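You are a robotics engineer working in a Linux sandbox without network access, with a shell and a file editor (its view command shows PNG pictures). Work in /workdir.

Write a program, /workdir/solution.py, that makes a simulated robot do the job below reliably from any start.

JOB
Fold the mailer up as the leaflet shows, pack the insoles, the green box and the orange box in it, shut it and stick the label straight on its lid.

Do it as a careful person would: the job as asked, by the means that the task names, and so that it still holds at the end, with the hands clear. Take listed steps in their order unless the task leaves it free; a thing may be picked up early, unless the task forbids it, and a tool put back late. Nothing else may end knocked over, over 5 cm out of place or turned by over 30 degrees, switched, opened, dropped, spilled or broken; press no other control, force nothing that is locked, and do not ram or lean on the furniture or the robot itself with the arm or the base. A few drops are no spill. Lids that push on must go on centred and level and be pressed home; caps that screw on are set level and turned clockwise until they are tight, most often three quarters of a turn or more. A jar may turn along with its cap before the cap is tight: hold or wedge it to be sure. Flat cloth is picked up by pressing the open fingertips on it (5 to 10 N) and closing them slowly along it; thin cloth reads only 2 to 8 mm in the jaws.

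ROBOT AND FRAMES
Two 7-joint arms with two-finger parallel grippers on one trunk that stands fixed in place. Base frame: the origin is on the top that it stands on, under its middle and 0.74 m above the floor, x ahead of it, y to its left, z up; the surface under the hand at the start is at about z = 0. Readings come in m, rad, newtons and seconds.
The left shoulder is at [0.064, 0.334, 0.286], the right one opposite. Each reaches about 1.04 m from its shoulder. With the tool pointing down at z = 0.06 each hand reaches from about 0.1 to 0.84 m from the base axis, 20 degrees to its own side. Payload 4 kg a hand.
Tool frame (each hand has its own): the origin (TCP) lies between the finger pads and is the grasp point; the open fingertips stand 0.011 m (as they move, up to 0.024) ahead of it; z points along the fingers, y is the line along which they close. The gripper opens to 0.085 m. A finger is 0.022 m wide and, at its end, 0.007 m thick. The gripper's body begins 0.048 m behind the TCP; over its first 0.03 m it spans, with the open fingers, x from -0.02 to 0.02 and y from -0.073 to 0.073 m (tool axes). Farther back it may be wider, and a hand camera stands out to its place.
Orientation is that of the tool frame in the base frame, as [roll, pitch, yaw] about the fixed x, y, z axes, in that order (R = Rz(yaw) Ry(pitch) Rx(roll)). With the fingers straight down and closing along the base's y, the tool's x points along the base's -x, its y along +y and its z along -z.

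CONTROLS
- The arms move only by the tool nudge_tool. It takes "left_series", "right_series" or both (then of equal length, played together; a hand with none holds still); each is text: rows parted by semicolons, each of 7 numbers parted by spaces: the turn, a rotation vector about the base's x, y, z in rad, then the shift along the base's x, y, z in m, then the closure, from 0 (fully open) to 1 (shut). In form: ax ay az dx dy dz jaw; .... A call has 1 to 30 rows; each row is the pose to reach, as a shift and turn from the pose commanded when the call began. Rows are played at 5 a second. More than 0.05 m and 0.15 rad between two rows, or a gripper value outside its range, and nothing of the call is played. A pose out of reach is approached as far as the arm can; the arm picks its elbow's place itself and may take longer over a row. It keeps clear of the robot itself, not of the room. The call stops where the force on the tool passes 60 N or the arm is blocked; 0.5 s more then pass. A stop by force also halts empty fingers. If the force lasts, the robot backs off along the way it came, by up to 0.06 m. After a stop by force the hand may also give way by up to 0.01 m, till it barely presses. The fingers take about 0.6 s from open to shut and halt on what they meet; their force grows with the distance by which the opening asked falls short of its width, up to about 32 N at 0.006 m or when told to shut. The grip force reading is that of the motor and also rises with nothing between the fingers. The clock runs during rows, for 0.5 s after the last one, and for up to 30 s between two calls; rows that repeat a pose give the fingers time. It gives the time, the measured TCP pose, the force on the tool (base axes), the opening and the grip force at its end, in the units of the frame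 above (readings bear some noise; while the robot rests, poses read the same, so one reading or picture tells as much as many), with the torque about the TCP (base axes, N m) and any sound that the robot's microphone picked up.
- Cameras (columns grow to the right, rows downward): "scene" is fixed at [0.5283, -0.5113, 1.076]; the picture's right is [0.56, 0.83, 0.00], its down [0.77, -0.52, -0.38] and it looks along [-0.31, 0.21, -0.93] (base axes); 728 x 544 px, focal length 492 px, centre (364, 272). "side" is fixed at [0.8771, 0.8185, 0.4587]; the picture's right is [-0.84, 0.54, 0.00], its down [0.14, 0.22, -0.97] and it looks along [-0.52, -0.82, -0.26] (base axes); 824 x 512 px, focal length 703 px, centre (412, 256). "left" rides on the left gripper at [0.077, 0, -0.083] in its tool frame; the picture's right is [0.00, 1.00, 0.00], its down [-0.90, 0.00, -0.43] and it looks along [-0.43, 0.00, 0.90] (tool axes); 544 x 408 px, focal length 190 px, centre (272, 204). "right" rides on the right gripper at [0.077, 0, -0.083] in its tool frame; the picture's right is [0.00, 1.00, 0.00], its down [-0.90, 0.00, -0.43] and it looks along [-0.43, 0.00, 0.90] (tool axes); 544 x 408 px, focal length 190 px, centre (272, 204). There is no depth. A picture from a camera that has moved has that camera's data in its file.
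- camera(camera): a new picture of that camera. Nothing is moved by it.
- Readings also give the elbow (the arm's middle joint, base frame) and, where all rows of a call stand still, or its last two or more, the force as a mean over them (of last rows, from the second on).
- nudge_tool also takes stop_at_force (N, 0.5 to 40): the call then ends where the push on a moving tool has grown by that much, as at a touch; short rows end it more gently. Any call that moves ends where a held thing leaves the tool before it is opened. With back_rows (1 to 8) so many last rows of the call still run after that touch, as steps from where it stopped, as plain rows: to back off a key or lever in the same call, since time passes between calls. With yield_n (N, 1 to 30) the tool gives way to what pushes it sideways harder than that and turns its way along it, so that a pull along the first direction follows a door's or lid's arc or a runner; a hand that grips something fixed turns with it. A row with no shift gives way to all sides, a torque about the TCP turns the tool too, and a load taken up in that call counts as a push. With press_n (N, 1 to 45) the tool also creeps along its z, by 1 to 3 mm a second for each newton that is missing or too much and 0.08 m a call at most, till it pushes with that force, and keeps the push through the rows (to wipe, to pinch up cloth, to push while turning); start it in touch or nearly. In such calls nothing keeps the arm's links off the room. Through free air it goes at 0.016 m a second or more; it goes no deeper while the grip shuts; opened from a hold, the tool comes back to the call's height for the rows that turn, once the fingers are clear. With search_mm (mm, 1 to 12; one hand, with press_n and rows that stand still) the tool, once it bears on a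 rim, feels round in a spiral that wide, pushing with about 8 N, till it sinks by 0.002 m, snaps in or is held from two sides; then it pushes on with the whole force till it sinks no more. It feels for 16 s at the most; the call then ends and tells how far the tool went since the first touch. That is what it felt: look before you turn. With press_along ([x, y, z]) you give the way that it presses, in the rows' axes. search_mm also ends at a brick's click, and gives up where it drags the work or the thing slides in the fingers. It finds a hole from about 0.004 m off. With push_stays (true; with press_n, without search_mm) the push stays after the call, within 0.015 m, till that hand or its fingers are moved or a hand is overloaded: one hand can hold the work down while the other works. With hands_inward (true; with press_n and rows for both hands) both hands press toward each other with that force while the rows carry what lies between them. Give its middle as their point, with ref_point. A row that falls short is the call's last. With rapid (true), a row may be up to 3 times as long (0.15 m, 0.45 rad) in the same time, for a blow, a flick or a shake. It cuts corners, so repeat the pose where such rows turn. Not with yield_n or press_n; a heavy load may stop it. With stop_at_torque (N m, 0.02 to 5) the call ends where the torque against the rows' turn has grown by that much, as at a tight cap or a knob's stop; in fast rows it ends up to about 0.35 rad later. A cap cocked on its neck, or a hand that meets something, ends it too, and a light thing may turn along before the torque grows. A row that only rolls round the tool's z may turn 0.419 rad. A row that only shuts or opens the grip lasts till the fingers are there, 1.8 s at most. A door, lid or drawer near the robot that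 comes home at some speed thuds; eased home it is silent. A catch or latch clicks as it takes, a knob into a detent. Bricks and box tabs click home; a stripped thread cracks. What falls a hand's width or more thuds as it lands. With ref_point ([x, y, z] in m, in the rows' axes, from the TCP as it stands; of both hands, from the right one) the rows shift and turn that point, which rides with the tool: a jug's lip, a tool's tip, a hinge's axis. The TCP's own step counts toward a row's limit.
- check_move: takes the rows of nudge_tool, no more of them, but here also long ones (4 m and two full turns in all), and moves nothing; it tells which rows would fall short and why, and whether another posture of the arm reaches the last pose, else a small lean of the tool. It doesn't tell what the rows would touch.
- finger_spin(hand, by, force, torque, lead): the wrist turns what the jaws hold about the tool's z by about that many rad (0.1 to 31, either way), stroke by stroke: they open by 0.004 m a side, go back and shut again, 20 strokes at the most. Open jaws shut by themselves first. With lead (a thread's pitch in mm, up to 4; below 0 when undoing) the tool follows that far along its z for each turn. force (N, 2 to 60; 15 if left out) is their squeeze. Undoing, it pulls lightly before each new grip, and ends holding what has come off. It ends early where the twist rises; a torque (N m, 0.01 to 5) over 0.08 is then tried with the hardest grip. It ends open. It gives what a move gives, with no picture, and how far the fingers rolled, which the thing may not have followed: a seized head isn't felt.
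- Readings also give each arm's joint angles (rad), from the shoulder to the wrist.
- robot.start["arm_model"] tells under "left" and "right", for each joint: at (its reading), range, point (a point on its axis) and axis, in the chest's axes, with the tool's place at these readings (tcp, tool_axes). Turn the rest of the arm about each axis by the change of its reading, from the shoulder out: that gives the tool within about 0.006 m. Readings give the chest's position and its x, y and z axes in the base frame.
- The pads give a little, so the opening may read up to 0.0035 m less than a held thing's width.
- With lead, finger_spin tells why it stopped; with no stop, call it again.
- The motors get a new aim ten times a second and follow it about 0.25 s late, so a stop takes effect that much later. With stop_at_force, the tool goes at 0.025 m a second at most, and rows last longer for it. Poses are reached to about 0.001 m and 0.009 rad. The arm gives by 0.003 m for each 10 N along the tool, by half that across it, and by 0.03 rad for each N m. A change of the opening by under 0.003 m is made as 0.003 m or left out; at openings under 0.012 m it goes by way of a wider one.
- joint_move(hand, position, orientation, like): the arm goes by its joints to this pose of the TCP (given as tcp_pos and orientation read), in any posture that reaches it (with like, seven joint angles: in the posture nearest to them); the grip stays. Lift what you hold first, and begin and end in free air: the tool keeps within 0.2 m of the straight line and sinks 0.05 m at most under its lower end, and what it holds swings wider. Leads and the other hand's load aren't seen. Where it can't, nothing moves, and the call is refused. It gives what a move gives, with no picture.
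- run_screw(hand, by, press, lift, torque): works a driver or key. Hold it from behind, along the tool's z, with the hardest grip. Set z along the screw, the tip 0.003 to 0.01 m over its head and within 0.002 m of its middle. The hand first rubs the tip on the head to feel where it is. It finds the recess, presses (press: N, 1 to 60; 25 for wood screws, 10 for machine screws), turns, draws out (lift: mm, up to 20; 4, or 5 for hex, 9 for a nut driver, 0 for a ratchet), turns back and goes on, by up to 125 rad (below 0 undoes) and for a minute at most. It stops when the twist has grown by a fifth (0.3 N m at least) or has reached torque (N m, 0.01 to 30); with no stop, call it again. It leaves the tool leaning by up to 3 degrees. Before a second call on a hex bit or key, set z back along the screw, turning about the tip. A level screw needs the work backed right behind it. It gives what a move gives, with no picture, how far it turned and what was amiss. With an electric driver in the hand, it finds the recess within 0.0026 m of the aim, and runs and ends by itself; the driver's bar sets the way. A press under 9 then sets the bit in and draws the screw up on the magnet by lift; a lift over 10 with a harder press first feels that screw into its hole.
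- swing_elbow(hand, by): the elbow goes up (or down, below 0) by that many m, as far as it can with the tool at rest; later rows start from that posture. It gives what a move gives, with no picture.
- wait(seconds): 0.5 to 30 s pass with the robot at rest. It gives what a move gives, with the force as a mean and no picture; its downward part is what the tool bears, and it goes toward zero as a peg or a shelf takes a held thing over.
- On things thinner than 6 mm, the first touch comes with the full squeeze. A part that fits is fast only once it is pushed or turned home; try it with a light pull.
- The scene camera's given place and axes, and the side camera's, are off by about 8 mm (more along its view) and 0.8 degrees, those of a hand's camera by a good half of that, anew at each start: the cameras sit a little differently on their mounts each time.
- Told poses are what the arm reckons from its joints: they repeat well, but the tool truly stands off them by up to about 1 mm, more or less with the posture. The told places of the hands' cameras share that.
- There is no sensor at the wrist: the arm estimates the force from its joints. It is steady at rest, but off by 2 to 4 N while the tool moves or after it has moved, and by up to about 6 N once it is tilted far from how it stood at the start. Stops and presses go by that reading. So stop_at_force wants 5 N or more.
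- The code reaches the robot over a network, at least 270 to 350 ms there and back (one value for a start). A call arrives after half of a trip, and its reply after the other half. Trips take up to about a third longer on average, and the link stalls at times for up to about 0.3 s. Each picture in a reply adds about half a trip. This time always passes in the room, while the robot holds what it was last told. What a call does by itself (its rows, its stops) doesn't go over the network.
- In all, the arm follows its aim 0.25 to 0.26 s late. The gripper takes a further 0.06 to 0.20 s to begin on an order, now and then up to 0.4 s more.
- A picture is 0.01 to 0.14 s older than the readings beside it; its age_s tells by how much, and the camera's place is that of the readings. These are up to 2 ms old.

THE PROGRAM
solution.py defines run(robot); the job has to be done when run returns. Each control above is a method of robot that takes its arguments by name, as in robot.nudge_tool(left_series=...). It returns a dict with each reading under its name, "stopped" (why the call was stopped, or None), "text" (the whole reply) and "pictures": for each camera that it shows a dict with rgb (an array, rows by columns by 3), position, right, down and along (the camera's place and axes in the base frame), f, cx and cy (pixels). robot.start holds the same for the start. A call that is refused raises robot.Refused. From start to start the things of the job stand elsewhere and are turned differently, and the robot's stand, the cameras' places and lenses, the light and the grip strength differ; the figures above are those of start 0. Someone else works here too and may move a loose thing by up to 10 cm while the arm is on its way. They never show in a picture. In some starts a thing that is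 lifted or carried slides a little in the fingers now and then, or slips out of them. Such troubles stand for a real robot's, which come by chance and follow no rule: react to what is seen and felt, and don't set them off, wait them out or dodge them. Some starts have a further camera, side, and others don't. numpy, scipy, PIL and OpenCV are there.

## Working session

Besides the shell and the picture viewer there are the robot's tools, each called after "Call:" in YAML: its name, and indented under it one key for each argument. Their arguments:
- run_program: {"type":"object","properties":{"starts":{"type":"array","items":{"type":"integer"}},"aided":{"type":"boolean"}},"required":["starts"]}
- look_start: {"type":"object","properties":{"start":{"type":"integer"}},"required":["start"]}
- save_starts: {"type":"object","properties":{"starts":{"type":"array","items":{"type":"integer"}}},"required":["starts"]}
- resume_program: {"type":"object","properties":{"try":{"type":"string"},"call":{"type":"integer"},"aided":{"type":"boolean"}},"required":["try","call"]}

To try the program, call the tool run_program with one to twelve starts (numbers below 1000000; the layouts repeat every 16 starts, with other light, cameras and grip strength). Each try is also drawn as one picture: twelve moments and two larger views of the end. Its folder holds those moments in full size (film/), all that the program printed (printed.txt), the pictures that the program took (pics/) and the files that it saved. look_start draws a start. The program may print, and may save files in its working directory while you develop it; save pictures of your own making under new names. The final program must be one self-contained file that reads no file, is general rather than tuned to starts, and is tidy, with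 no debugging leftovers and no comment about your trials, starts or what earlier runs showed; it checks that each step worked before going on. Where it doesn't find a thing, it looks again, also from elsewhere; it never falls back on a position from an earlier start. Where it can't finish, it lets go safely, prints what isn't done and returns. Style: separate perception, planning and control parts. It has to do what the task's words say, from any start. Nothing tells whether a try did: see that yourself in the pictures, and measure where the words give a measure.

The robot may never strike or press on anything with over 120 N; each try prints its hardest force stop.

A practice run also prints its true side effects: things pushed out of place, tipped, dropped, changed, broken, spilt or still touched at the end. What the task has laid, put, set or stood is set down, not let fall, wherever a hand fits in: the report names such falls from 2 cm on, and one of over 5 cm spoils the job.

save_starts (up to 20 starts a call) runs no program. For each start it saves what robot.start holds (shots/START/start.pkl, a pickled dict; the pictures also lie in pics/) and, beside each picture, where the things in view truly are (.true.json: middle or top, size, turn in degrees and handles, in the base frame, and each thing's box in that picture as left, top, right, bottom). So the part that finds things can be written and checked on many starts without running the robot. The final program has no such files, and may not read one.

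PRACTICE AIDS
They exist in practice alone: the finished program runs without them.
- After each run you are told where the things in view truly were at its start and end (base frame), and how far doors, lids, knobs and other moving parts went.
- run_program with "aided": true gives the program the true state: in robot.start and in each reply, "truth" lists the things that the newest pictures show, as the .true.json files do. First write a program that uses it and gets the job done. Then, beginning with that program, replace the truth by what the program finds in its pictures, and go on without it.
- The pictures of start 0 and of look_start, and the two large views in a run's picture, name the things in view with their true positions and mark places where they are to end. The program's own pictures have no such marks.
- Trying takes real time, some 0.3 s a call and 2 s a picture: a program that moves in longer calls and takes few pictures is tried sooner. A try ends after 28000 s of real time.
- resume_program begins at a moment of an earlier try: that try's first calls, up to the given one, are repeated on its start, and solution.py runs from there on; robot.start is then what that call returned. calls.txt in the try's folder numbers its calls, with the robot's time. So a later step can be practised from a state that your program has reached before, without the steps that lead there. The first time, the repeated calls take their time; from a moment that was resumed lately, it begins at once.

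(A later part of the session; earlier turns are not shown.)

```bash
cd /workdir && cat src/e_card.py src/f_map.py src/g_things.py src/h_eyes.py
```

```text
# ======================================================================================================
# Perception: the mailer
# ======================================================================================================


def card_evidence(colours, widths):
    light, tint = step_in(brightness(colours), 0.8, 0.05), step_in(redness(colours), 1.8, 0.03)
    half = np.where(widths > 0.5, np.maximum(widths, 2.2), 0) / 2
    rims = (abs(beyond(light, widths / 2 - half)) + abs(beyond(light, widths / 2 + half))) / 2
    return 0.8 * rims - 0.4 * beyond(tint, widths) - 0.12


class Card:
    """The mailer's edges, at any place and with any folds."""

    def __init__(self):
        self.names = list(PANELS)
        self.map = np.full((1200, 1200), 255, np.uint8)  # the panels of the blank, in half millimetres
        for k, panel in enumerate(PANELS.values()):
            cv2.fillPoly(self.map, [np.int32(2 * np.array(panel.outline) + 600)], k)
        pieces, owners = [], []
        for k, panel in enumerate(PANELS.values()):
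            for piece in self.around(panel.outline):
                beside = self.panel_at(piece[2])
                if beside == 255:
                    pieces.append(piece)
                    owners.append((k, k))
                elif self.names[beside] == panel.parent:
                    middle = piece[:2].mean(axis=0)
                    for height in (-0.002, 0.0025):
                        pieces.append(np.array([*piece[:2], middle + height / 2 * Z, middle]) + height * Z)
                        owners.append((k, beside))
        for piece in np.concatenate([self.around(slot) for slot in SLOTS]):
            piece[2] = piece[0] + piece[1] - piece[2]
            pieces.append(piece)
            owners.append((0, 0))
        self.flat, self.owners = np.array(pieces), np.array(owners, int).T

    @staticmethod
    def around(outline):
        return outline_pieces(np.array([mm(x, y, 0) + CARD / 2 * Z for x, y in outline]), CARD)

    def panel_at(self, points):
        x, y = np.moveaxis(np.clip(np.rint(2000 * points[..., :2]) + 600, 0, 1199).astype(int), -1, 0)
        return self.map[y, x]

    def frames(self, values):
        """The panels' turns and shifts in the base frame; values are the place and then the folds."""
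        place = Place(*values[:3])
        axes, shifts = map(np.array, zip(*folded(dict(zip(self.names[1:], values[3:]))).values()))
        return place.axes @ axes, place.to_base(shifts)

    def pieces(self, values):
        """A crease's two edges, outside and inside, lie halfway between where its two panels would take them."""
        axes, shifts = (part[self.owners].mean(axis=0) for part in self.frames(values))
        return self.flat @ axes.transpose(0, 2, 1) + shifts[:, None]

    def unhidden(self, values, pieces, view):
        axes, shifts = self.frames(values)
        middle = pieces[:, :2].mean(axis=1)
        up = pieces[:, 3] - middle
        rim = pieces[:, 2] + 1.2 * up * np.sign((up * (view.position - middle)).sum(axis=1, keepdims=True))
        points, eye = (rim - shifts[:, None]) @ axes, (view.position - shifts[:, None]) @ axes
        crease = self.owners[0] != self.owners[1]
        hidden = crease & (values[2 + self.owners[0]] < 40)
        for face in (0, CARD):
            share = (face - points[..., 2:]) / (eye - points + 1e-9)[..., 2:]
            met = self.panel_at(points + share * (eye - points)) == np.arange(len(axes))[:, None]
            met[self.owners[0], np.arange(len(pieces))] &= crease
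            hidden |= (met & (abs(share[..., 0] - 0.5) < 0.5)).any(axis=0)
        return ~hidden

    def fit(self, views, place, folds, fresh=(), widely=False):
        """Fits the mailer within about 12 mm of a place, or widely around it.
        The fresh folds may be far from the given angles."""
        names = self.names[1:]
        spreads = (0.045, 0.045, 0.25) if widely else (0.005, 0.005, 0.035)
        rough = Fit(views, self.pieces, card_evidence, [*place.origin[:2], place.yaw, *(folds.get(n, 0) for n in names)],
                    [*spreads, *(8 if name in fresh else 2.5 * (name in folds) for name in names)], self.unhidden)
        fits = [rough.begun_at(values) for values in rough.search([0, 1, 2], *((8, 13, 40) if widely else (2, 9, 24)))[:4]]
        for fit in fits:
            for k, name in enumerate(names, 3):
                if name in fresh:
                    fit.search([k], 5, 9, 20, span=3)
            fit.refine()
        return max(fits, key=lambda fit: fit.score)


# ======================================================================================================
# Perception: searching the bench for a thing
# ======================================================================================================
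# A pattern is a list of patches. A patch is an outline in mm, and a shade that is higher inside than
# around it. A shade is a function of the colours' logarithms, counted from the picture's middling brightness.

CELL = 0.004
BAND = 4  # cells on each side of an outline that are compared
BENCH = (Place(0.16, 0, 0), (0.38, 0.92))  # the middle and half the size of what the arms can work on


def between(values, low, high):
    return np.clip((values - low) / (high - low), 0, 1)


def rectangle(length, width, x=0, y=0):
    return [(x + a * length / 2, y + b * width / 2) for a, b in ((-1, -1), (1, -1), (1, 1), (-1, 1))]


def green(r, g, b):
    return between(g - np.maximum(r, b), 0, 0.2)


def orange(r, g, b):
    return between(1.25 * r - g, 0.28, 0.42) * between(g - b - 0.5 * (r - g), -0.08, 0)


def blue(r, g, b):
    return between(b - r, 0.15, 0.5)


def cream(r, g, b):
    return between(g, -0.4, 0.5) * between(abs(r - g - 0.08), 0.2, 0.08) * between(g - b, 0, 0.1)


def white(r, g, b):
    return between(b, 0.2, 0.7)


def grey(r, g, b):
    return between(b - r, -0.2, 0.05) * (1 - white(r, g, b))


def kraft(r, g, b):
    """The card differs from the bench only by a slight tint, so only the tint's local change is taken."""
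    brown = between(abs(r - g - 0.16), 0.16, 0.1) * between(g - b, 0.08, 0.14)
    tint = (r - 1.4 * g + 0.4 * b) * brown
    near, wide = (ndimage.gaussian_filter(tint, blur) / (ndimage.gaussian_filter(brown, blur) + 1e-6) for blur in (1, 6))
    return brown * np.clip((near - wide) / 0.02, -0.5, 0.5)


class Map:
    """What some views show of a level plane, as if seen from above."""

    def __init__(self, views, height, middle, half):
        x, y = (centre + np.arange(-reach, reach, CELL) for centre, reach in zip(middle.origin, half))
        self.points = np.stack(np.broadcast_arrays(x[:, None], y, height), axis=-1)
        self.weights = [view.shows(self.points) * unit(view.position - self.points)[..., 2] ** 4 for view in views]
        self.tones = [np.moveaxis(view.tones(view.colours(view.project(self.points))), -1, 0) for view in views]

    def shaded(self, shade):
        """A shade's values all over the map; the steeper a view, the more it counts."""
        total = sum(shade(*tones) * weights for tones, weights in zip(self.tones, self.weights))
        return np.float32(total / (sum(self.weights) + 1e-6))

    @staticmethod
    def stencil(outlines, yaw):
        """Weights that take the mean just outside of some turned outlines from the mean just inside."""
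        outlines = [np.array(outline) @ turn(Z, yaw)[:2, :2].T / (1000 * CELL) for outline in outlines]
        half = int(abs(np.vstack(outlines)).max()) + BAND + 2
        mask = np.zeros((2 * half + 1,) * 2, np.uint8)
        for outline in outlines:
            cv2.fillPoly(mask, [np.int32(16 * (outline[:, ::-1] + half))], 1, shift=4)
        brush = cv2.getStructuringElement(cv2.MORPH_ELLIPSE, (2 * BAND + 1,) * 2)
        inside, outside = mask - cv2.erode(mask, brush), cv2.dilate(mask, brush) - mask
        return np.float32(inside / inside.sum() - outside / outside.sum())

    def matches(self, pattern, turns, count):
        """The places that match a pattern best, each with a score of up to 1."""
        shades = [self.shaded(shade) for shade, _ in pattern]
        yaws = np.arange(turns) * 2 * np.pi / turns
        scores = np.array([np.mean([cv2.filter2D(shaded, -1, self.stencil(outlines, yaw), borderType=cv2.BORDER_CONSTANT)
                                    for shaded, (_, outlines) in zip(shades, pattern)], axis=0) for yaw in yaws])
        for _ in range(count):
            k, row, column = np.unravel_index(scores.argmax(), scores.shape)
            yield Place(*self.points[row, column, :2], yaws[k]), scores[k, row, column]
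            scores[abs(wrap(yaws - yaws[k])) < 0.25, max(row - 4, 0):row + 5, max(column - 4, 0):column + 5] = 0


def find_bench_front(views, blank):
    """The x at which the bench ends ahead of the blank: the first step of colour that runs all along y."""
    plane = Map(views, 0, blank, (0.3, 0.25))
    shades = plane.shaded(lambda r, g, b: g), plane.shaded(lambda r, g, b: 5 * r - 7 * g + 2 * b)
    steps = np.hypot(*(ndimage.uniform_filter1d(shaded[4:] - shaded[:-4], 9) for shaded in shades))
    steps, x = np.percentile(steps, 20, axis=1), plane.points[2:-2, 0, 0]
    return x[(x > blank.origin[0]) & (steps > 0.2) & (steps == ndimage.maximum_filter1d(steps, 5))].min(initial=x[-1])


# ======================================================================================================
# Perception: the goods and the label
# ======================================================================================================

Sighting = namedtuple("Sighting", "place top")


class Thing:
    """How a flat thing looks: its patches, and the mix of red, green and blue that drops at its edge.
    depth is the height of its sides, where they have the colour of its top."""

    def __init__(self, pattern, mix, depth=0.0):
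        self.pattern, self.mix, self.depth = pattern, np.float32(mix), depth
        self.flat = np.concatenate([outline_pieces(np.array([mm(x, y, 0) - depth / 2 * Z for x, y in outline]), depth, 0.012)
                                    for _, outlines in pattern for outline in outlines])

    def evidence(self, colours, widths):
        return -beyond(step_in(np.log(colours + 4) @ self.mix, 1.2, 0.15), widths) - 0.1

    def fit(self, views, place, top, slack):
        """Fits the thing near a place, and with its top within about some slack of a height."""
        fit = Fit(views, lambda values: Place(*values[:3]).to_base(self.flat) + values[3] * Z, self.evidence,
                  [*place.origin[:2], place.yaw, top], [0.006, 0.006, 0.08, slack])
        fit.search([0, 1, 2, 3], 2, 7, 40)
        fit.refine()
        return fit

    def find(self, views, around, top, slack, beside=()):
        """The thing's place and top, around a place or else anywhere; beside are patches of what it lies on."""
        plane = Map(views, top - self.depth / 2, *((around, (0.2, 0.2)) if around else BENCH))
        matches = [match for match in plane.matches([*self.pattern, *beside], 24, 6) if match[1] > 0.42]
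        fit = max((self.fit(views, place, top, slack) for place, score in matches if score > 0.85 * matches[0][1]),
                  key=lambda fit: fit.score, default=None)
        return Sighting(Place(*fit.values[:3]), fit.values[3]) if fit and fit.support > 0.3 else None


THINGS = {
    "insoles": Thing([(blue, [rectangle(40, 46, -10, -1)]), (cream, INSOLE_ENDS)], (0, 0, 1)),
    "green box": Thing([(green, [rectangle(75, 54)])], (-1, 1, 0), GOODS_HEIGHT),
    "orange box": Thing([(orange, [rectangle(70, 46)])], (1.3, -0.5, -0.5), GOODS_HEIGHT),
    "label": Thing([(white, [rectangle(*1000 * LABEL)])], (0, 0.3, 0.7)),
}
FEEDER = [(grey, [rectangle(118, 72, 0, 72)])]

# A label that is held by a corner curves; this shift and these turns about its x and y give the nearest plane.
HELD_OFFSET, HELD_SAG = mm(0, 3, 0), rad([-4, -7.5])


# ======================================================================================================
# Perception: what the job asks to see
# ======================================================================================================


class Eyes:
    """Finds the things in pictures of the hand cameras. What is not found comes back as None."""

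    def __init__(self, first_pictures):
        self.card = Card()
        self.open_pictures = {hand: [first_pictures[hand]] if hand in first_pictures else [] for hand in HANDS}
        self.mounts = {}

    def calibrate(self, hand, picture, pose):
        """Learns where a camera sits, from one more picture with its gripper open."""
        self.open_pictures[hand].append(picture)
        self.mounts[hand] = find_mount(self.open_pictures[hand], pose)

    def view(self, hand, picture, poses):
        pose, (position, axes) = poses[hand], self.mounts[hand]
        balls = [hand_balls(poses[each])[:GRIPPER_BALLS if each == hand else None] for each in HANDS]
        return View(picture, pose.tcp + pose.axes @ position, pose.axes @ axes, np.vstack(balls))

    def find_blank(self, views):
        """The place of the flat mailer, anywhere on the bench."""
        matches = Map(views, CARD, *BENCH).matches([(kraft, [panel.outline for panel in PANELS.values()])], 90, 4)
        fit = max((self.card.fit(views, place, {}) for place, _ in matches), key=lambda fit: fit.score)
        return Place(*fit.values[:3]) if fit.support > 0.38 else None

    def find_mailer(self, views, place, folds, changes):
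        """The mailer's place, near where it was, and the angles of the folds that were meant to change."""
        fit = self.card.fit(views, place, {**folds, **changes}, changes)
        others = [self.card.fit(views, place, folds, changes)] if changes else []
        if max(each.support for each in (fit, *others)) < 0.46:
            others.append(self.card.fit(views, place, {**folds, **changes}, changes, widely=True))
        fit = max([other for other in others if other.score > 1.05 * fit.score] + [fit], key=lambda fit: fit.score)
        angles = dict(zip(self.card.names[1:], fit.values[3:]))
        return Place(*fit.values[:3]) if fit.support > 0.38 else None, {name: angles[name] for name in changes}

    @staticmethod
    def find_goods(views, goods, foot=BOARD, around=None):
        return THINGS[goods.name].find(views, around, foot + GOODS_HEIGHT, 0.005)

    @staticmethod
    def find_label(views, around=None):
        """The place of the label on its feeder."""
        seen = THINGS["label"].find(views, around, FEEDER_HEIGHT, 0, FEEDER)
        return seen and seen.place

    @staticmethod
    def find_stuck_label(views, mailer):
        seen = THINGS["label"].find(views, mailer, RIM, 0)
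        return seen and seen.place

    @staticmethod
    def find_held_label(views, hand, grip):
        """How the fingers hold the label, in its frame, given the hand's pose and the grip that was meant."""
        label = THINGS["label"]

        def model(values):
            sag = turn_by(vec(*values[3:], 0))
            return Place(*values[:3]).to_base(label.flat - grip.tip + HELD_OFFSET) @ (hand.axes @ grip.axes.T @ sag).T + hand.tip

        fit = Fit(views, model, label.evidence, [0, 0, 0, *HELD_SAG], [0.004, 0.004, 0.15, 0.015, 0.015])
        fit.search([0, 1, 2], 3, 11, 40)
        fit.refine()
        x, y, yaw = fit.values[:3]
        return grip.shifted(-vec(x, y, 0)).turned(turn(Z, -yaw), grip.tip) if fit.support > 0.35 else None
```

```bash
cd /workdir && cat src/k_kin.py src/p_rig.py; cat dev/real.py dev/b.py
```

```text
# ======================================================================================================
# Planning: the arms and the room
# ======================================================================================================

ROW_TIME = 0.2
ROW_TURN = 0.145
TOP_SPEED = 0.245
WRIST_RANGE = (0.25, 0.71)  # from the shoulder

# A hand and the poses that it goes through; a number among them sets the speed from there on.
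Way = namedtuple("Way", "hand poses")


def rows_along(start, poses, speed):
    """One pose a row, from a start through the given poses."""
    rows = []
    for goal in poses:
        if not isinstance(goal, Pose):
            speed = goal
            continue
        length = max(norm(goal.tcp - start.tcp), norm(goal.tip - start.tip))
        count = max(length / (speed * ROW_TIME), norm(turn_between(start.axes, goal.axes)) / ROW_TURN)
        count = max(1, int(np.ceil(count - 1e-6)))
        rows += [start.toward(goal, (k + 1) / count) for k in range(count)]
        start = goal
    return rows


class Arm:
    """The kinematics of one arm, from the model that the robot gives."""

    def __init__(self, model, chest):
        frame, shift, points, axes = np.eye(3), chest, [], []
        for point, axis, angle in zip(np.array(model["point"]), unit(np.array(model["axis"])), model["at"]):
            points.append(frame @ point + shift)
            axes.append(frame @ axis)
            frame = frame @ turn(axis, -angle)
            shift = points[-1] - frame @ point
        # With all joints at zero, as reckoned above, the arm points straight up.
        heights = [point[2] for point in (*points[1::2], frame @ model["tcp"] + shift)]
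        self.shoulder = vec(*points[0][:2], heights[0])
        self.upper, self.lower, self.hand = np.diff(heights)
        self.signs = np.sign(np.sum(axes, axis=1))
        self.tool = frame @ np.transpose(model["tool_axes"])

    def reach(self, pose):
        """From the shoulder to the wrist."""
        return pose.tcp - self.hand * pose.axes[:, 2] - self.shoulder

    def posture(self, pose, swivel):
        """The joint angles for a pose, with the elbow swung from its highest place forward by an angle."""
        reach = self.reach(pose)
        line, length = unit(reach), norm(reach)
        along = (self.upper ** 2 - self.lower ** 2 + length ** 2) / (2 * length)
        across = max((turn(line, angle) @ unit(Z - line * line[2]) for angle in (swivel, -swivel)), key=X.dot)
        elbow = along * line + np.sqrt(max(self.upper ** 2 - along ** 2, 0)) * across
        frame, angles = np.eye(3), []
        for link in (elbow, reach - elbow, pose.axes[:, 2]):
            x, y, z = frame.T @ link
            angles += [np.arctan2(y, x), np.arctan2(np.hypot(x, y), z)]
            frame = frame @ turn(Z, angles[-2]) @ turn(Y, angles[-1])
        rest = frame.T @ pose.axes @ self.tool.T
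        return vec(*angles, np.arctan2(rest[1, 0], rest[0, 0])) * self.signs

    def roll(self, pose):
        """How far the camera is turned from facing away from the shoulder; the wrist cannot pass half a turn."""
        reach = self.reach(pose)
        upright = Rotation.align_vectors([-Z], [pose.axes[:, 2]])[0].apply(pose.axes[:, 0])
        return wrap(np.arctan2(upright[1], upright[0]) - np.arctan2(reach[1], reach[0]))

    def free_way(self, start, end):
        """Rows through free air that roll the wrist the possible way round and keep it off the shoulder."""
        middle = start.toward(end, 0.5)
        if abs(wrap(self.roll(middle) - (self.roll(start) + self.roll(end)) / 2)) > np.pi / 2:
            middle = Pose(middle.tip, middle.axes @ turn(Z, np.pi), middle.gap)
        rows = rows_along(start, [middle, end], 0.85 * TOP_SPEED)
        for k, pose in enumerate(rows[:-1]):
            reach = self.reach(pose)
            outward = reach * [1, 1, 0]
            needed = np.sqrt(max((WRIST_RANGE[0] + 0.01) ** 2 - reach[2] ** 2, 0.18 ** 2))
            rows[k] = pose.shifted(unit(outward) * max(0, needed - norm(outward)))
        return rows_along(start, rows, TOP_SPEED)


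class Block(namedtuple("Block", "place half height rounding")):
    """Something that stands on the bench: an upright box, grown all round by its rounding."""

    def distance(self, points):
        outside = np.abs(self.place.to_own(points)) - [*self.half, self.height]
        return norm(np.maximum(outside, 0)) + np.minimum(outside.max(axis=-1), 0) - self.rounding


def feeder_block(label):
    return Block(label.moved(0, 0.0375, 0), mm(60, 70.5), FEEDER_HEIGHT, 0)


def mailer_block(mailer):
    return Block(mailer, mm(95, 53), RIM, 0)


def board_block(goods, place):
    """The part of the board around one of the goods."""
    return Block(place, (0.09, goods.width / 2 + 0.03), BOARD, 0)


class Room:
    """Rates plans by the arms' reach and by how clear the hands and the card keep of what stands about."""

    MARGIN = 0.012
    ARM_TO_TRUNK = 0.07

    def __init__(self, arms):
        self.arms = arms
        trunk = Place(0, 0, 0)
        self.robot = [Block(Place(*arm.shoulder[:2], 0), (0, 0), arm.shoulder[2], 0.046) for arm in arms.values()]
        self.robot += [Block(trunk, (0, 0), 1, 0.02), Block(trunk, (0.03, 0), 0.07, 0.04)]
        self.things = {}
        self.bench_front = np.inf

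    def sweep(self, plan):
        """What a plan takes up, in its own frame: balls, each hand's wrist places, and the points pressed on."""
        poses = {hand: [pose for way in vars(plan).values() if isinstance(way, Way) and way.hand == hand
                        for pose in way.poses if isinstance(pose, Pose)] for hand in HANDS}
        balls = [hand_balls(pose) for hand in HANDS for pose in poses[hand]]
        for folds in getattr(plan, "shapes", []):
            for corners in panel_corners(folds).values():
                rim = np.linspace(corners, np.roll(corners, 1, axis=0), 4, endpoint=False).reshape(-1, 3)
                balls.append(np.column_stack([rim, np.full(len(rim), -self.MARGIN / 2)]))
        balls = np.vstack(balls)
        balls = balls[np.unique(np.round(balls / 0.006), axis=0, return_index=True)[1]]
        wrists = {arm: np.reshape([arm.reach(pose) + arm.shoulder for pose in poses[hand]], (-1, 3))
                  for hand, arm in self.arms.items()}
        bearing = np.array([mm(0, -15, 0), *getattr(plan, "bearing", [])])
        return balls, wrists, bearing, hasattr(plan, "swivel")

    def lack(self, sweep, place, but=()):
        """By how much, in all, a plan at a place falls short of reach, of clearance and of bench to bear on."""
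        balls, wrists, bearing, swivelled = sweep
        centres = place.to_base(balls[:, :3])
        blocks = self.robot + [block for name, block in self.things.items() if name not in but]
        spare = [block.distance(centres) - balls[:, 3] for block in blocks]
        for arm, points in wrists.items():
            reach = place.to_base(points) - arm.shoulder
            spare += [norm(reach) - WRIST_RANGE[0] + self.MARGIN / 2, WRIST_RANGE[1] - norm(reach)]
            if not swivelled:
                share = np.clip(-(reach[:, :2] @ arm.shoulder[:2]) / norm(reach[:, :2]) ** 2, 0, 1)
                spare.append(norm(arm.shoulder[:2] + share[:, None] * reach[:, :2]) - self.ARM_TO_TRUNK)
        spare.append(self.bench_front + self.MARGIN - place.to_base(bearing)[:, 0])
        return norm([self.MARGIN - values.min(initial=self.MARGIN) for values in spare])

    def best_plan(self, plans, place, but=()):
        """The first of some plans that fits at a place, else the one that fits best."""
        return min(plans, key=lambda plan: self.lack(self.sweep(plan), place, but))

    def best_place(self, plans, handy):
        """Where the mailer should lie for some plans: as near to a handy place as there is room."""
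        sweeps = [self.sweep(plan) for plan in plans]

        def cost(place):
            return 1000 * sum(self.lack(sweep, place) ** 2 for sweep in sweeps) + place.distance(handy)

        best = handy
        for step, count in ((0.03, 3), (0.012, 2), (0.004, 2)):
            steps = step * np.arange(-count, count + 1)
            best = min((best.moved(x, y, 4 * yaw) for x, y, yaw in itertools.product(steps, repeat=3)), key=cost)
        return best


# ======================================================================================================
# Control: the arms
# ======================================================================================================

MAX_ROWS = 30


class Rig:
    """Moves the two hands from pose to pose and keeps the newest readings."""

    def __init__(self, robot):
        self.robot = robot
        self.reading = robot.start
        chest = vec(*robot.start["chest position"])
        self.arms = {hand: Arm(robot.start["arm_model"][hand], chest) for hand in HANDS}
        self.aim = {hand: self.pose(hand) for hand in HANDS}
        self.clicks = 0

    def read(self, hand, name):
        return np.array(self.reading[f"{hand}_{name}"], float)

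    def pose(self, hand):
        axes = Rotation.from_euler("xyz", self.read(hand, "orientation")).as_matrix()
        return Pose.from_tcp(self.read(hand, "tcp_pos"), axes, min(float(self.read(hand, "width")), FULL_GAP))

    def settle(self, hand):
        """Takes the measured pose for the commanded one: right after a stop, and for a hand in free air."""
        now = self.pose(hand)
        self.aim[hand] = Pose.from_tcp(now.tcp, now.axes, self.aim[hand].gap)

    def picture(self, camera):
        return self.robot.camera(camera=camera)["pictures"][camera]

    def wait(self, seconds):
        self.reading = self.robot.wait(seconds=seconds)

    def row(self, hand, pose):
        aim = self.aim[hand]
        closure = np.clip(1 - pose.gap / FULL_GAP, 0, 1)
        return " ".join(f"{v:.5f}" for v in (*turn_between(aim.axes, pose.axes), *(pose.tcp - aim.tcp), closure))

    def play(self, rows, **options):
        """Plays lists of poses, one pose a row, and returns why the robot stopped, or None.
        Card that brushes off the fingers stops both hands as if it had been held; they then go on."""
        while any(rows.values()):
            count = min(MAX_ROWS, max(map(len, rows.values())))
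            part = {hand: (poses + poses[-1:] * count)[:count] for hand, poses in rows.items() if poses}
            series = {f"{hand}_series": "; ".join(self.row(hand, pose) for pose in poses)
                      for hand, poses in part.items()}
            self.reading = self.robot.nudge_tool(**series, **options)
            self.aim.update({hand: poses[-1] for hand, poses in part.items()})
            self.clicks += "click" in self.reading["text"]
            stopped = self.reading["stopped"]
            if stopped:
                meant = dict(self.aim)
                for hand in HANDS:
                    self.settle(hand)
                brushed = re.search(r"row (\d+).*left the tool", stopped)
                if not brushed:
                    return stopped
                rows = {hand: rows_along(self.aim[hand], rows.get(hand, [])[int(brushed[1]) - 1:] or [meant[hand]],
                                         TOP_SPEED) for hand in HANDS}
            elif "short by" in self.reading["text"]:
                for hand in part:
                    self.settle(hand)
                return "a pose is out of reach"
            else:
                rows = {hand: poses[count:] for hand, poses in rows.items()}
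        return None

    def move(self, hand, poses, speed=0.1):
        """Moves a hand straight from pose to pose."""
        stopped = self.play({hand: rows_along(self.aim[hand], poses, speed)})
        if stopped:
            raise Trouble(stopped)

    def travel(self, **goals):
        """Moves one hand or both through free air."""
        stopped = self.play({hand: [row for start, end in zip([self.aim[hand], *poses], poses)
                                    for row in self.arms[hand].free_way(start, end)]
                             for hand, poses in goals.items()})
        for hand in goals:
            self.settle(hand)
        if stopped:
            raise Trouble(stopped)

    def twisted(self, hand):
        plain = self.arms[hand].posture(self.aim[hand], 0)
        return np.abs(self.read(hand, "joint angles") - plain).max() > 0.6

    def repose(self, hand, pose, swivel=0):
        """Goes to a pose by the joints, which also puts the arm into its plain posture."""
        self.reading = self.robot.joint_move(
            hand=hand, position=pose.tcp.tolist(), like=self.arms[hand].posture(pose, swivel).tolist(),
            orientation=Rotation.from_matrix(pose.axes).as_euler("xyz").tolist())
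        self.settle(hand)
        if self.reading["stopped"]:
            raise Trouble(self.reading["stopped"])

    def let_go(self):
        """Opens the fingers a little, draws each hand back along them and raises it, as far as it goes."""
        for hand in sorted(HANDS, key=lambda hand: self.read(hand, "force")[2] + self.read(hand, "finger_force")):
            self.settle(hand)
            now = self.pose(hand)
            loose = Pose.from_tcp(now.tcp, now.axes, min(now.gap + 0.015, FULL_GAP))
            clear = loose.backed(0.09 * (loose.tip[2] < 0.25))
            for poses in ([loose] * 3, [clear], [0.2, clear.at_height(0.28)]):
                with contextlib.suppress(self.robot.Refused):
                    self.play({hand: rows_along(self.aim[hand], poses, 0.08)})

    def raise_elbow(self, hand):
        self.reading = self.robot.swing_elbow(hand=hand, by=0.3)
        self.settle(hand)
class MockEyes:
    def __init__(e,s): e.spy=s; e.mounts={}
    def calibrate(e,*a): pass
    def view(e,*a): pass
    def find_blank(e,v): return e.spy.place()
    def find_mailer(e,v,place,folds,ch): return place,ch
    def find_goods(e,v,g,foot=BOARD,around=None): return Sighting(around or e.spy.of(g.name),foot+GOODS_HEIGHT)
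    def find_label(e,v,around=None): return e.spy.of('label')
    def find_stuck_label(e,v,m): return m
    def find_held_label(e,v,h,g): return g
TN={'front':'front wall','back':'back wall','lid':'lid','tuck':'tuck flap'}
for _s,_a in((1,'right '),(-1,'left ')): TN.update({('front ear',_s):_a+'front ear',('back ear',_s):_a+'back ear',('wing',_s):_a+'lid wing',('outer',_s):_a+'outer wall',('top',_s):_a+'wall top',('inner',_s):_a+'inner wall'})
def watch(s,j):
    views,fm,cf,fg,fl,fh,fs=j.views,j.eyes.find_mailer,j.eyes.card.fit,j.eyes.find_goods,j.eyes.find_label,j.eyes.find_held_label,j.eyes.find_stuck_label; fits=[]; s.errs=[]; s.sups=[]
    def w_views(*hands):
        hands=hands or HANDS; s.look=dict(n=s.n,tag=s.tag,pics={h:s.npic+k for k,h in enumerate(hands)},hands=freeze({h:j.rig.pose(h) for h in HANDS}),mounts=j.eyes.mounts); return views(*hands)
    def log(kind,**k):
        with open('looks.pkl','ab') as f: pickle.dump(dict(s.look,kind=kind,truth=s.truth,fresh=s.fresh,place=freeze(s.place()) if 'mailer' in s.truth else None,**freeze(k)),f)
    def w_cf(*a,**k): f=cf(*a,**k); fits.append(f); return f
    def w_fm(v,place,folds,ch):
        fits.clear(); p,A=fm(v,place,folds,ch); log('mailer',prior=place,folds=dict(folds),changes=ch,result=p,angles=A); sup=max(f.support for f in fits); s.sups.append(sup); bad=sup<.46; msg=''
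        if p and 'mailer' in s.fresh:
            T=s.place(); e=vec(*T.to_own(p.origin)[:2]*1e3,deg(wrap(p.yaw-T.yaw))); s.errs.append(e); bad|=abs(e).max()>2.5; msg+=' err %.1f,%.1f,%.1f'%tuple(e)
            for n,a in A.items():
                t=s.truth.get('mailer '+TN[n],{})
                if t.get('name') in s.fresh and abs(t['now']-a)>6: bad=True; msg+=f" {ABBR[TN[n]]}{a:.0f}/{t['now']:.0f}"
        if bad: print('  LOOK',s.n,s.tag,' '.join('%.2f:%.0f'%(f.support,f.score) for f in fits)+msg)
        return p,A
    def w_fg(v,g,*a): r=fg(v,g,*a); log(g.name,result=r,args=list(a)); return r
    def w_fl(v,*a): r=fl(v,*a); log('label',result=r); return r
    def w_fh(v,h,g):
        r=fh(v,h,g); log('held',result=r)
        if r: print('  held %.1f,%.1f,%.1f'%(*(r.tip-g.tip)[:2]*1e3,deg(turn_between(g.axes,r.axes)[2])),end='')
        return r
    def w_fs(v,m):
        r=fs(v,m); log('stuck',result=r)
        if r: print('  stuck %.1f,%.1f,%.1f'%(*m.to_own(r.origin)[:2]*1e3,deg(wrap(r.yaw-m.yaw,np.pi))))
        return r
    j.views,j.eyes.find_mailer,j.eyes.card.fit,j.eyes.find_goods,j.eyes.find_label,j.eyes.find_held_label,j.eyes.find_stuck_label=w_views,w_fm,w_cf,w_fg,w_fl,w_fh,w_fs
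FROM,TO=0,99; DO=None
def run(robot):
    global find_bench_front
    s=Spy(robot); s.start.setdefault('pictures',{}); j=Job(s)
    if s.mock: j.eyes=MockEyes(s); find_bench_front=lambda v,M:0.305 if M.origin[0]<0.16 else 0.36; sys.stdout=sys.stderr
    else: watch(s,j)
    s.attach(j)
    if RESUME and not s.mock: j.eyes.calibrate=lambda *a:None
    if DO: exec(DO)
    for k,(name,step) in list(enumerate(j.steps()))[FROM:TO+1]:
        if not j.attempt(name,step): print('GAVE UP'); break
        print(f'{k}:{s.n}',end=' ')
    s.save(); print(s.brief())
    if not s.mock: print('minsup %.2f'%min(s.sups,default=0),'maxerr',abs(np.array(s.errs)).max(0).round(1) if s.errs else '')
import json,sys,glob,pickle,subprocess,os
os.chdir('/workdir'); out=''.join(open(f).read() for f in sorted(glob.glob('src/[a-y]_*.py')))+open('dev/model.py').read()
res='RESUME_N=0; RESUME=None\n'; tail=''; st='0'
for a in sys.argv[1:]:
    if a[0]=='@':
        r,n=a[1:].split(':'); d=glob.glob(f'runs/{r}*' if '_' not in r else f'runs/{r}')[0]; S={}; st=str(int(d.split('start')[1])%16)
        with open(d+'/states.pkl','rb') as f:
            try:
                while 1: k,v=pickle.load(f); S[k]=v
            except EOFError: pass
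        res=f'RESUME_N={n}; RESUME={pickle.dumps(S[int(n)])!r}\n'
        L=[l for l in map(json.loads,open(d+'/log.jsonl')) if l['n']<=int(n) and 'left_width' in l][-1]
        res+='RESUME_J=%r\n'%{h:L[h+'_joint angles'] for h in('left','right')}
    elif '=' in a: tail+=a+'\n'
    elif a.isdigit(): st=a
    else: tail+=open(f'dev/{a}.py').read()
open('solution.py','w').write(out+res+open('dev/lib2.py').read()+tail)
os.system(f'python3 dev/mock.py {st} 2>&1 | tail -40 | cut -c1-200; date')
```

```bash
cd /workdir && cat dev/lg.py dev/lib2.py | cut -c1-260; python3 dev/lg.py 062_95 243-270
```

```text
"""lg.py RUN lo-hi [keys]: per call tag, changes of truth and forces (mailer frame)"""
import sys,json,glob,numpy as np
ABBR={'front wall':'F','back wall':'B','lid':'L','tuck flap':'K'}
for _s,_a in(('right','+'),('left','-')):
    ABBR.update({f'{_s} front ear':'Ef'+_a,f'{_s} back ear':'Eb'+_a,f'{_s} outer wall':'O'+_a,f'{_s} wall top':'T'+_a,f'{_s} inner wall':'I'+_a,f'{_s} lid wing':'W'+_a})
keys=sys.argv[3:]
for d in sorted(glob.glob('/workdir/runs/'+sys.argv[1].replace('_','_start') + ('' if '_' in sys.argv[1] else '*'))):
  print('##',d.split('/')[-1]); T={}; shown={}; rng=sys.argv[2]
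  for l in map(json.loads,open(d+'/log.jsonl')):
    tr=l.get('truth') or []; tr=tr.get('things',[]) if isinstance(tr,dict) else tr
    for t in tr: T[t['name']]=t
    if rng[0].isdigit():
        lo,hi=map(int,rng.split('-'))
        if not lo<=l['n']<=hi: continue
    elif not any(r in l['tag'] for r in rng.split(',')): continue
    m=T.get('mailer',dict(centre=[0,0,0],yaw=90,tilt=0)); out=[]; a=np.radians(m['yaw']); R=np.array([[np.cos(a),-np.sin(a),0],[np.sin(a),np.cos(a),0],[0,0,1]])
    def ch(k,v,tol,fmt='%.0f',default=1e9):
        v=np.atleast_1d(np.array(v,float))
        if (not keys and k not in('lj','rj','lp','rp','ins','gre','ora','lab') or k in keys) and np.abs(v-shown.get(k,default)).max()>tol: shown[k]=v; out.append(k+'='+','.join(fmt%x for x in v))
    ch('M',[*np.array(m['centre'])*1e3,m['yaw'],m['tilt']],1.5)
    for n,k in ABBR.items():
        if 'mailer '+n in T: ch(k,T['mailer '+n]['now'],2,default=0)
    for n in('insoles','green box','orange box','label'):
        if n in T: t=T[n]; ch(n[:3],[*np.array(t['centre'])*1e3,t['yaw'],t['tilt'],*np.array(t.get('foot_top_z',[]))*1e3],1.5)
    if 'left_force' in l:
        for h in('left','right'):
            ch(h[0],np.array(l[h+'_force'])@R,3,default=0); ch(h[0]+'w',l[h+'_width']*1e3,0.6,'%.1f') if l[h+'_width']<.07 else 0; ch(h[0]+'j',l[h+'_joint angles'],.05,'%.2f'); ch(h[0]+'p',np.array(l[h+'_tcp_pos'])*1e3,1)
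    if out: print(l['n'],l['tag'].split(':')[-1] if l['call']!='camera' else 'cam',' '.join(out))

import json, pickle, time, sys, traceback
np.set_printoptions(precision=4, suppress=True, linewidth=200)
PIV={'right inner wall':(161,0),'right wall top':(154,0),'right outer wall':(93,0),'left inner wall':(-161,0),'left wall top':(-154,0),'left outer wall':(-93,0),'front wall':(0,-49),'back wall':(0,49),'lid':(0,110),'tuck flap':(0,205),'right front ear':(90,-80
ABBR={'front wall':'F','back wall':'B','lid':'L','tuck flap':'K'}
for _s,_a in(('right','+'),('left','-')):
    ABBR.update({f'{_s} front ear':'Ef'+_a,f'{_s} back ear':'Eb'+_a,f'{_s} outer wall':'O'+_a,f'{_s} wall top':'T'+_a,f'{_s} inner wall':'I'+_a,f'{_s} lid wing':'W'+_a})
def freeze(v):
    if isinstance(v,Place): return ('#P',*v.origin[:2],v.yaw)
    if isinstance(v,Pose): return ('#O',v.tip,v.axes,v.gap)
    if isinstance(v,Block): return ('#B',*map(freeze,v))
    if isinstance(v,Goods): return ('#G',*v)
    if isinstance(v,Sighting): return ('#S',*map(freeze,v))
    if isinstance(v,list): return list(map(freeze,v))
    if isinstance(v,dict): return {freeze(k):freeze(x) for k,x in v.items()}
    return v
def thaw(v):
    if isinstance(v,tuple) and v and isinstance(v[0],str) and v[0][0]=='#': return {'#P':Place,'#O':Pose,'#B':Block,'#G':lambda n,*a:[g for g in GOODS if g.name==n][0],'#S':Sighting}[v[0]](*map(thaw,v[1:]))
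    if isinstance(v,list): return list(map(thaw,v))
    if isinstance(v,dict): return {thaw(k):thaw(x) for k,x in v.items()}
    return v
def where():
    fr=sys._getframe(2); N=[]; W=None; nm=None
    while fr and fr.f_code.co_name!='run':
        L=fr.f_locals
        if W is None: W=L.get('way') if isinstance(L.get('way'),Way) else (L['ways'][0] if isinstance(L.get('ways'),tuple) and L['ways'] else None)
        if W is not None and nm is None:
            for k,v in L.items():
                if isinstance(v,SimpleNamespace):
                    for a,b in vars(v).items():
                        if b is W: nm=(k+'.' if k!='plan' else '')+a
        if type(L.get('self')).__name__ in('Job','DevJob') and fr.f_code.co_name not in('stroke','travel','locate','<lambda>','pinch','repose','approach'): N.append(fr.f_code.co_name)
        fr=fr.f_back
    return (N[0] if N else '')+(':'+nm if nm else '')
class Spy:
    """wraps robot: keeps truth, logs"""
    def __init__(s,robot):
        s.r=robot; s.mock=type(robot).__name__=='Mock'; s.truth={}; s.Refused=robot.Refused; s.n=RESUME_N; s.fresh=set(); s.job=None; s.state=pickle.loads(RESUME) if RESUME else None; s.tag=''; s.npic=0
        st=dict(robot.start)
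        if 'left_width' not in st: st.update(robot.wait(seconds=0.5)); s.n+=1
        st.setdefault('arm_model',ARM_MODEL); s.start=st; s.note(st,'start')
    def note(s,rep,name):
        if 'left_width' in rep: s.last=rep
        T=rep.get('truth') or []
        if isinstance(T,dict): T=T.get('things',[])
        if T: s.fresh={t['name'] for t in T}
        for t in T: s.truth[t['name']]=t
        with open('log.jsonl','a') as f: f.write(json.dumps(dict({k:v for k,v in rep.items() if k not in('pictures','arm_model')},call=name,n=s.n,tag=s.tag),default=str)+'\n')
        if name!='start':
            if rep.get('stopped'): print('  STOP',s.n,s.tag,rep['stopped'][11:90])
            for line in rep.get('text','').split('\n'):
                if any(w in line.lower() for w in(' short','thud')): print('  TXT',s.n,s.tag,line[:200])
    def __getattr__(s,name):
        f=getattr(s.r,name)
        def call(**k):
            s.save()
            if name!='camera': s.tag=where()
            s.n+=1
            try: rep=f(**k)
            except s.Refused as e: print('  REFUSED',s.n,s.tag,str(e)[:200]); raise
            s.note(rep,name); s.npic+=name=='camera'
            return rep
        return call
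    def attach(s,job):
        s.job=job; rig=job.rig
        if s.state:
            S=thaw(s.state['job']); rig.aim=S['aim']; vars(job).update(S['job']); vars(job.room).update(S['room']); vars(job.eyes).update(S['eyes'])
            if s.mock:
                for h,a in rig.aim.items(): s.r.st.update({h+'_tcp_pos':list(a.tcp),h+'_orientation':list(Rotation.from_matrix(a.axes).as_euler('xyz')),h+'_width':a.gap,h+'_joint angles':RESUME_J[h]})
                s.r.st['truth']=list(s.state['truth'].values()); s.truth={}; s.fresh=set()
            s.truth={**s.state['truth'],**s.truth}
    def save(s):
        j=s.job
        if j and not s.mock:
            own=lambda o:{k:v for k,v in vars(o).items() if k not in('rig','room','eyes','arms','robot','spy','card','open_pictures') and not callable(v)}
            with open('states.pkl','ab') as f: pickle.dump((s.n,dict(truth=s.truth,job=freeze(dict(aim=j.rig.aim,job=own(j),room=own(j.room),eyes=own(j.eyes))))),f)
    def place(s):
        m=s.truth['mailer']; A=[(0,0)];B=[m['centre'][:2]]
        for n,p in PIV.items():
            t=s.truth.get('mailer '+n)
            if t and t['name'] in s.fresh and abs(t['pivot'][2]-0.002)<0.004: A.append(vec(*p)/1000);B.append(t['pivot'][:2])
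        if len(A)<4: return Place(*m['centre'][:2],rad(m['yaw']))
        A=np.array(A,float)@[1,1j];B=np.array(B)@[1,1j]
        a=np.angle(((B-B.mean())*np.conj(A-A.mean())).sum()); c=B.mean()-A.mean()*np.exp(1j*a)
        return Place(c.real,c.imag,a)
    def of(s,name): t=s.truth[name]; return Place(*t['centre'][:2],rad(t['yaw']))
    def see(s,name):
        for cam in('side','scene'):
            if name in s.fresh and (name!='mailer' or sum(n.startswith('mailer') for n in s.fresh)>9): break
            try: s.camera(camera=cam)
            except s.Refused: pass
    def brief(s):
        m=s.truth.get('mailer')
        return f"[{s.n}] t{s.last['t']:.0f} "+("M(%.0f,%.0f,%.0f) "%(*np.array(m['centre'][:2])*1000,m['yaw'])+' '.join(f"{a}{s.truth['mailer '+n]['now']:.0f}" for n,a in ABBR.items() if abs(s.truth.get('mailer '+n,{}).get('now',0))>2) if m else '')
## 062_start95
243 wall.release M=250,-149,2,108,0 F=90 B=89 L=-13 K=79 Ef+=89 Eb+=89 O+=90 T+=89 I+=90 W+=92 Ef-=89 Eb-=89 O-=90 T-=87 I-=92 W-=91 rw=36.5
244 holder_comes rw=0.0
248 hold r=-1,-1,10
249 hold r=-3,-1,29
252 catch M=254,-147,2,105,0 L=26
253 guide F=88 L=56 K=104 l=-1,5,14 lw=62.0
254 press_home M=257,-145,2,104,0 K=97 l=1,-2,2 lw=56.0 r=0,-4,3
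255 press_home F=91 L=86 K=54 l=3,5,17 lw=52.0 r=-2,-5,30
256 leave L=46 K=64 l=-1,-0,-2
257 shut r=-1,-2,-1
267 survey r=1,-1,3
```

```bash
cd /workdir && cat dev/ds.py dev/ov2.py dev/ed.py | cut -c1-260
```

```text
"""dataset of looks"""
import pickle,glob,json,cv2,numpy as np,os
def code(parts='a-j'):
    G={}; exec(compile(''.join(open(f).read() for f in sorted(glob.glob(f'/workdir/src/[{parts}]_*.py'))),'SRC','exec'),G); return G
def load(png):
    d=json.load(open(png[:-4]+'.json')); d['rgb']=cv2.imread(png)[:,:,::-1].copy(); d['file']=png; return d
def looks(run):
    d=glob.glob('/workdir/runs/'+run.replace('_','_start'))[0] if '/' not in run else run; P=[p for p in sorted(glob.glob(d+'/pics/*.png')) if '/000_' not in p]; L=[]
    with open(d+'/looks.pkl','rb') as f:
        try:
            while 1: l=pickle.load(f); l['files']={c:P[k] for c,k in l['pics'].items()}; l['dir']=d; L.append(l)
        except EOFError: pass
    return L
RUNS=[d for d in sorted(glob.glob('/workdir/runs/05[568]_*')) if os.path.exists(d+'/looks.pkl')]
if __name__=='__main__':
    import sys; from mont import mont
    L=looks(sys.argv[1]); F=[]
    for a in sys.argv[4:]:
        k=int(a.rstrip('lrs')); F+=[f for c,f in L[k]['files'].items() if a[-1].isdigit() or c[0]==a[-1]]
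    mont(F,cols=int(sys.argv[2]),w=int(sys.argv[3]))
TN={'front':'front wall','back':'back wall','lid':'lid','tuck':'tuck flap'}
for s,a in((1,'right '),(-1,'left ')): TN.update({('front ear',s):a+'front ear',('back ear',s):a+'back ear',('wing',s):a+'lid wing',('outer',s):a+'outer wall',('top',s):a+'wall top',('inner',s):a+'inner wall'})
def tvals(G,l): return np.array([*l['place'][1:],*[l['truth'].get('mailer '+TN[n],{}).get('now',0) for n in list(G['PANELS'])[1:]]])
_a=np.arcsin(.43); NOM=(np.array([.077,0,-.083]),np.array([[0,1,0],[-np.cos(_a),0,-.43],[-.43,0,np.cos(_a)]]).T)
def mkview(G,l,h,m=np.zeros(6)):
    P={k:G['Pose'](*v[1:]) for k,v in l['hands'].items()}; t=P[h]
    balls=np.vstack([G['hand_balls'](p)[:9 if k==h else 99] for k,p in P.items()])
    v=G['View'](load(l['files'][h]),t.tcp+t.axes@(NOM[0]+m[:3]),t.axes@G['turn_by'](m[3:])@NOM[1],balls); v.tool=t; return v
def draw(view,P,z=2,cols=None,gamma=.7):
    im=cv2.resize(np.uint8(255*(view.rgb[...,::-1]/255)**gamma),None,fx=z,fy=z,interpolation=cv2.INTER_CUBIC)
    m=P[:,:2].mean(1); up=P[:,3]-m; up*=np.sign((up*(view.position-m)).sum(1,keepdims=True))
    for k,(a,b) in enumerate((view.project(P[:,:2]+up[:,None])+.5)*z-.5):
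        cv2.line(im,tuple(np.int32((a*.7+b*.3)*8)),tuple(np.int32((a*.3+b*.7)*8)),(255,255,0) if cols is None else cols[k],1,cv2.LINE_AA,3)
    return im
def grid(ims,c,out='/workdir/v/a.png'):
    ims=list(ims)+[ims[0]*0]*(-len(ims)%c); cv2.imwrite(out,np.vstack([np.hstack(ims[k:k+c]) for k in range(0,len(ims),c)]))
AB={'front':'F','back':'B','lid':'L','tuck':'K'}
for s,a in((1,'+'),(-1,'-')): AB.update({(n,s):b+a for n,b in(('front ear','Ef'),('back ear','Eb'),('wing','W'),('outer','O'),('top','T'),('inner','I'))})
def key(l): f=l.get('folds',{}); return f"{len(f):02d}{'c' if f.get('front')==90 else ''} {l['tag']} "+''.join(c[0] for c in l['files'])
def rview(G,l,h):
    e=G['Eyes'].__new__(G['Eyes']); e.mounts=l['mounts']; return e.view(h,load(l['files'][h]),{k:G['Pose'](*v[1:]) for k,v in l['hands'].items()})
def look_at(run,n): return [l for l in looks(run) if l['n']<n][-1]
"""ov2.py cols run:call[hand] ... overlay of what the program fitted"""
from ds import *
import sys
G=code('a-m'); globals().update({k:v for k,v in G.items() if not k.startswith('__')}); card=Card(); ims=[]
for a in sys.argv[2:]:
    r,n=a.split(':'); l=look_at(r,int(n.rstrip('lr')))
    for h in l['files']:
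        if n[-1] in 'lr' and n[-1]!=h[0]: continue
        v=rview(G,l,h); res=l['result']; P=np.zeros((0,4,3))
        if l['kind']=='mailer':
            F={**l['folds'],**l['angles']}; x=vec(*(res or l['prior'])[1:],*[F.get(k,0) for k in card.names[1:]]); P=card.pieces(x); P=P[v.shows(P[:,:2]).all(1)&card.unhidden(x,P,v)]
        elif l['kind']=='label' and res: P=Place(*res[1:]).to_base(THINGS['label'].flat)+FEEDER_HEIGHT*Z
        elif l['kind'] in THINGS and res: P=Place(*res[1][1:]).to_base(THINGS[l['kind']].flat)+res[2]*Z
        ims.append(draw(v,P,1))
grid(ims,int(sys.argv[1]))
def sub(name,*pairs):
    import glob
    p=name if '/' in name else glob.glob(f'/workdir/src/{name}_*.py')[0]; s=open(p).read()
    for a,b in zip(pairs[::2],pairs[1::2]):
        if '...<' in a:
            a0,a1=a.split('...<'); i=s.index(a0); j=s.index(a1,i+len(a0)) if a1 else len(s); s=s[:i]+b+s[j:]
        else:
            assert a in s,('missing',a); s=s.replace(a,b)
    open(p,'w').write(s)
```

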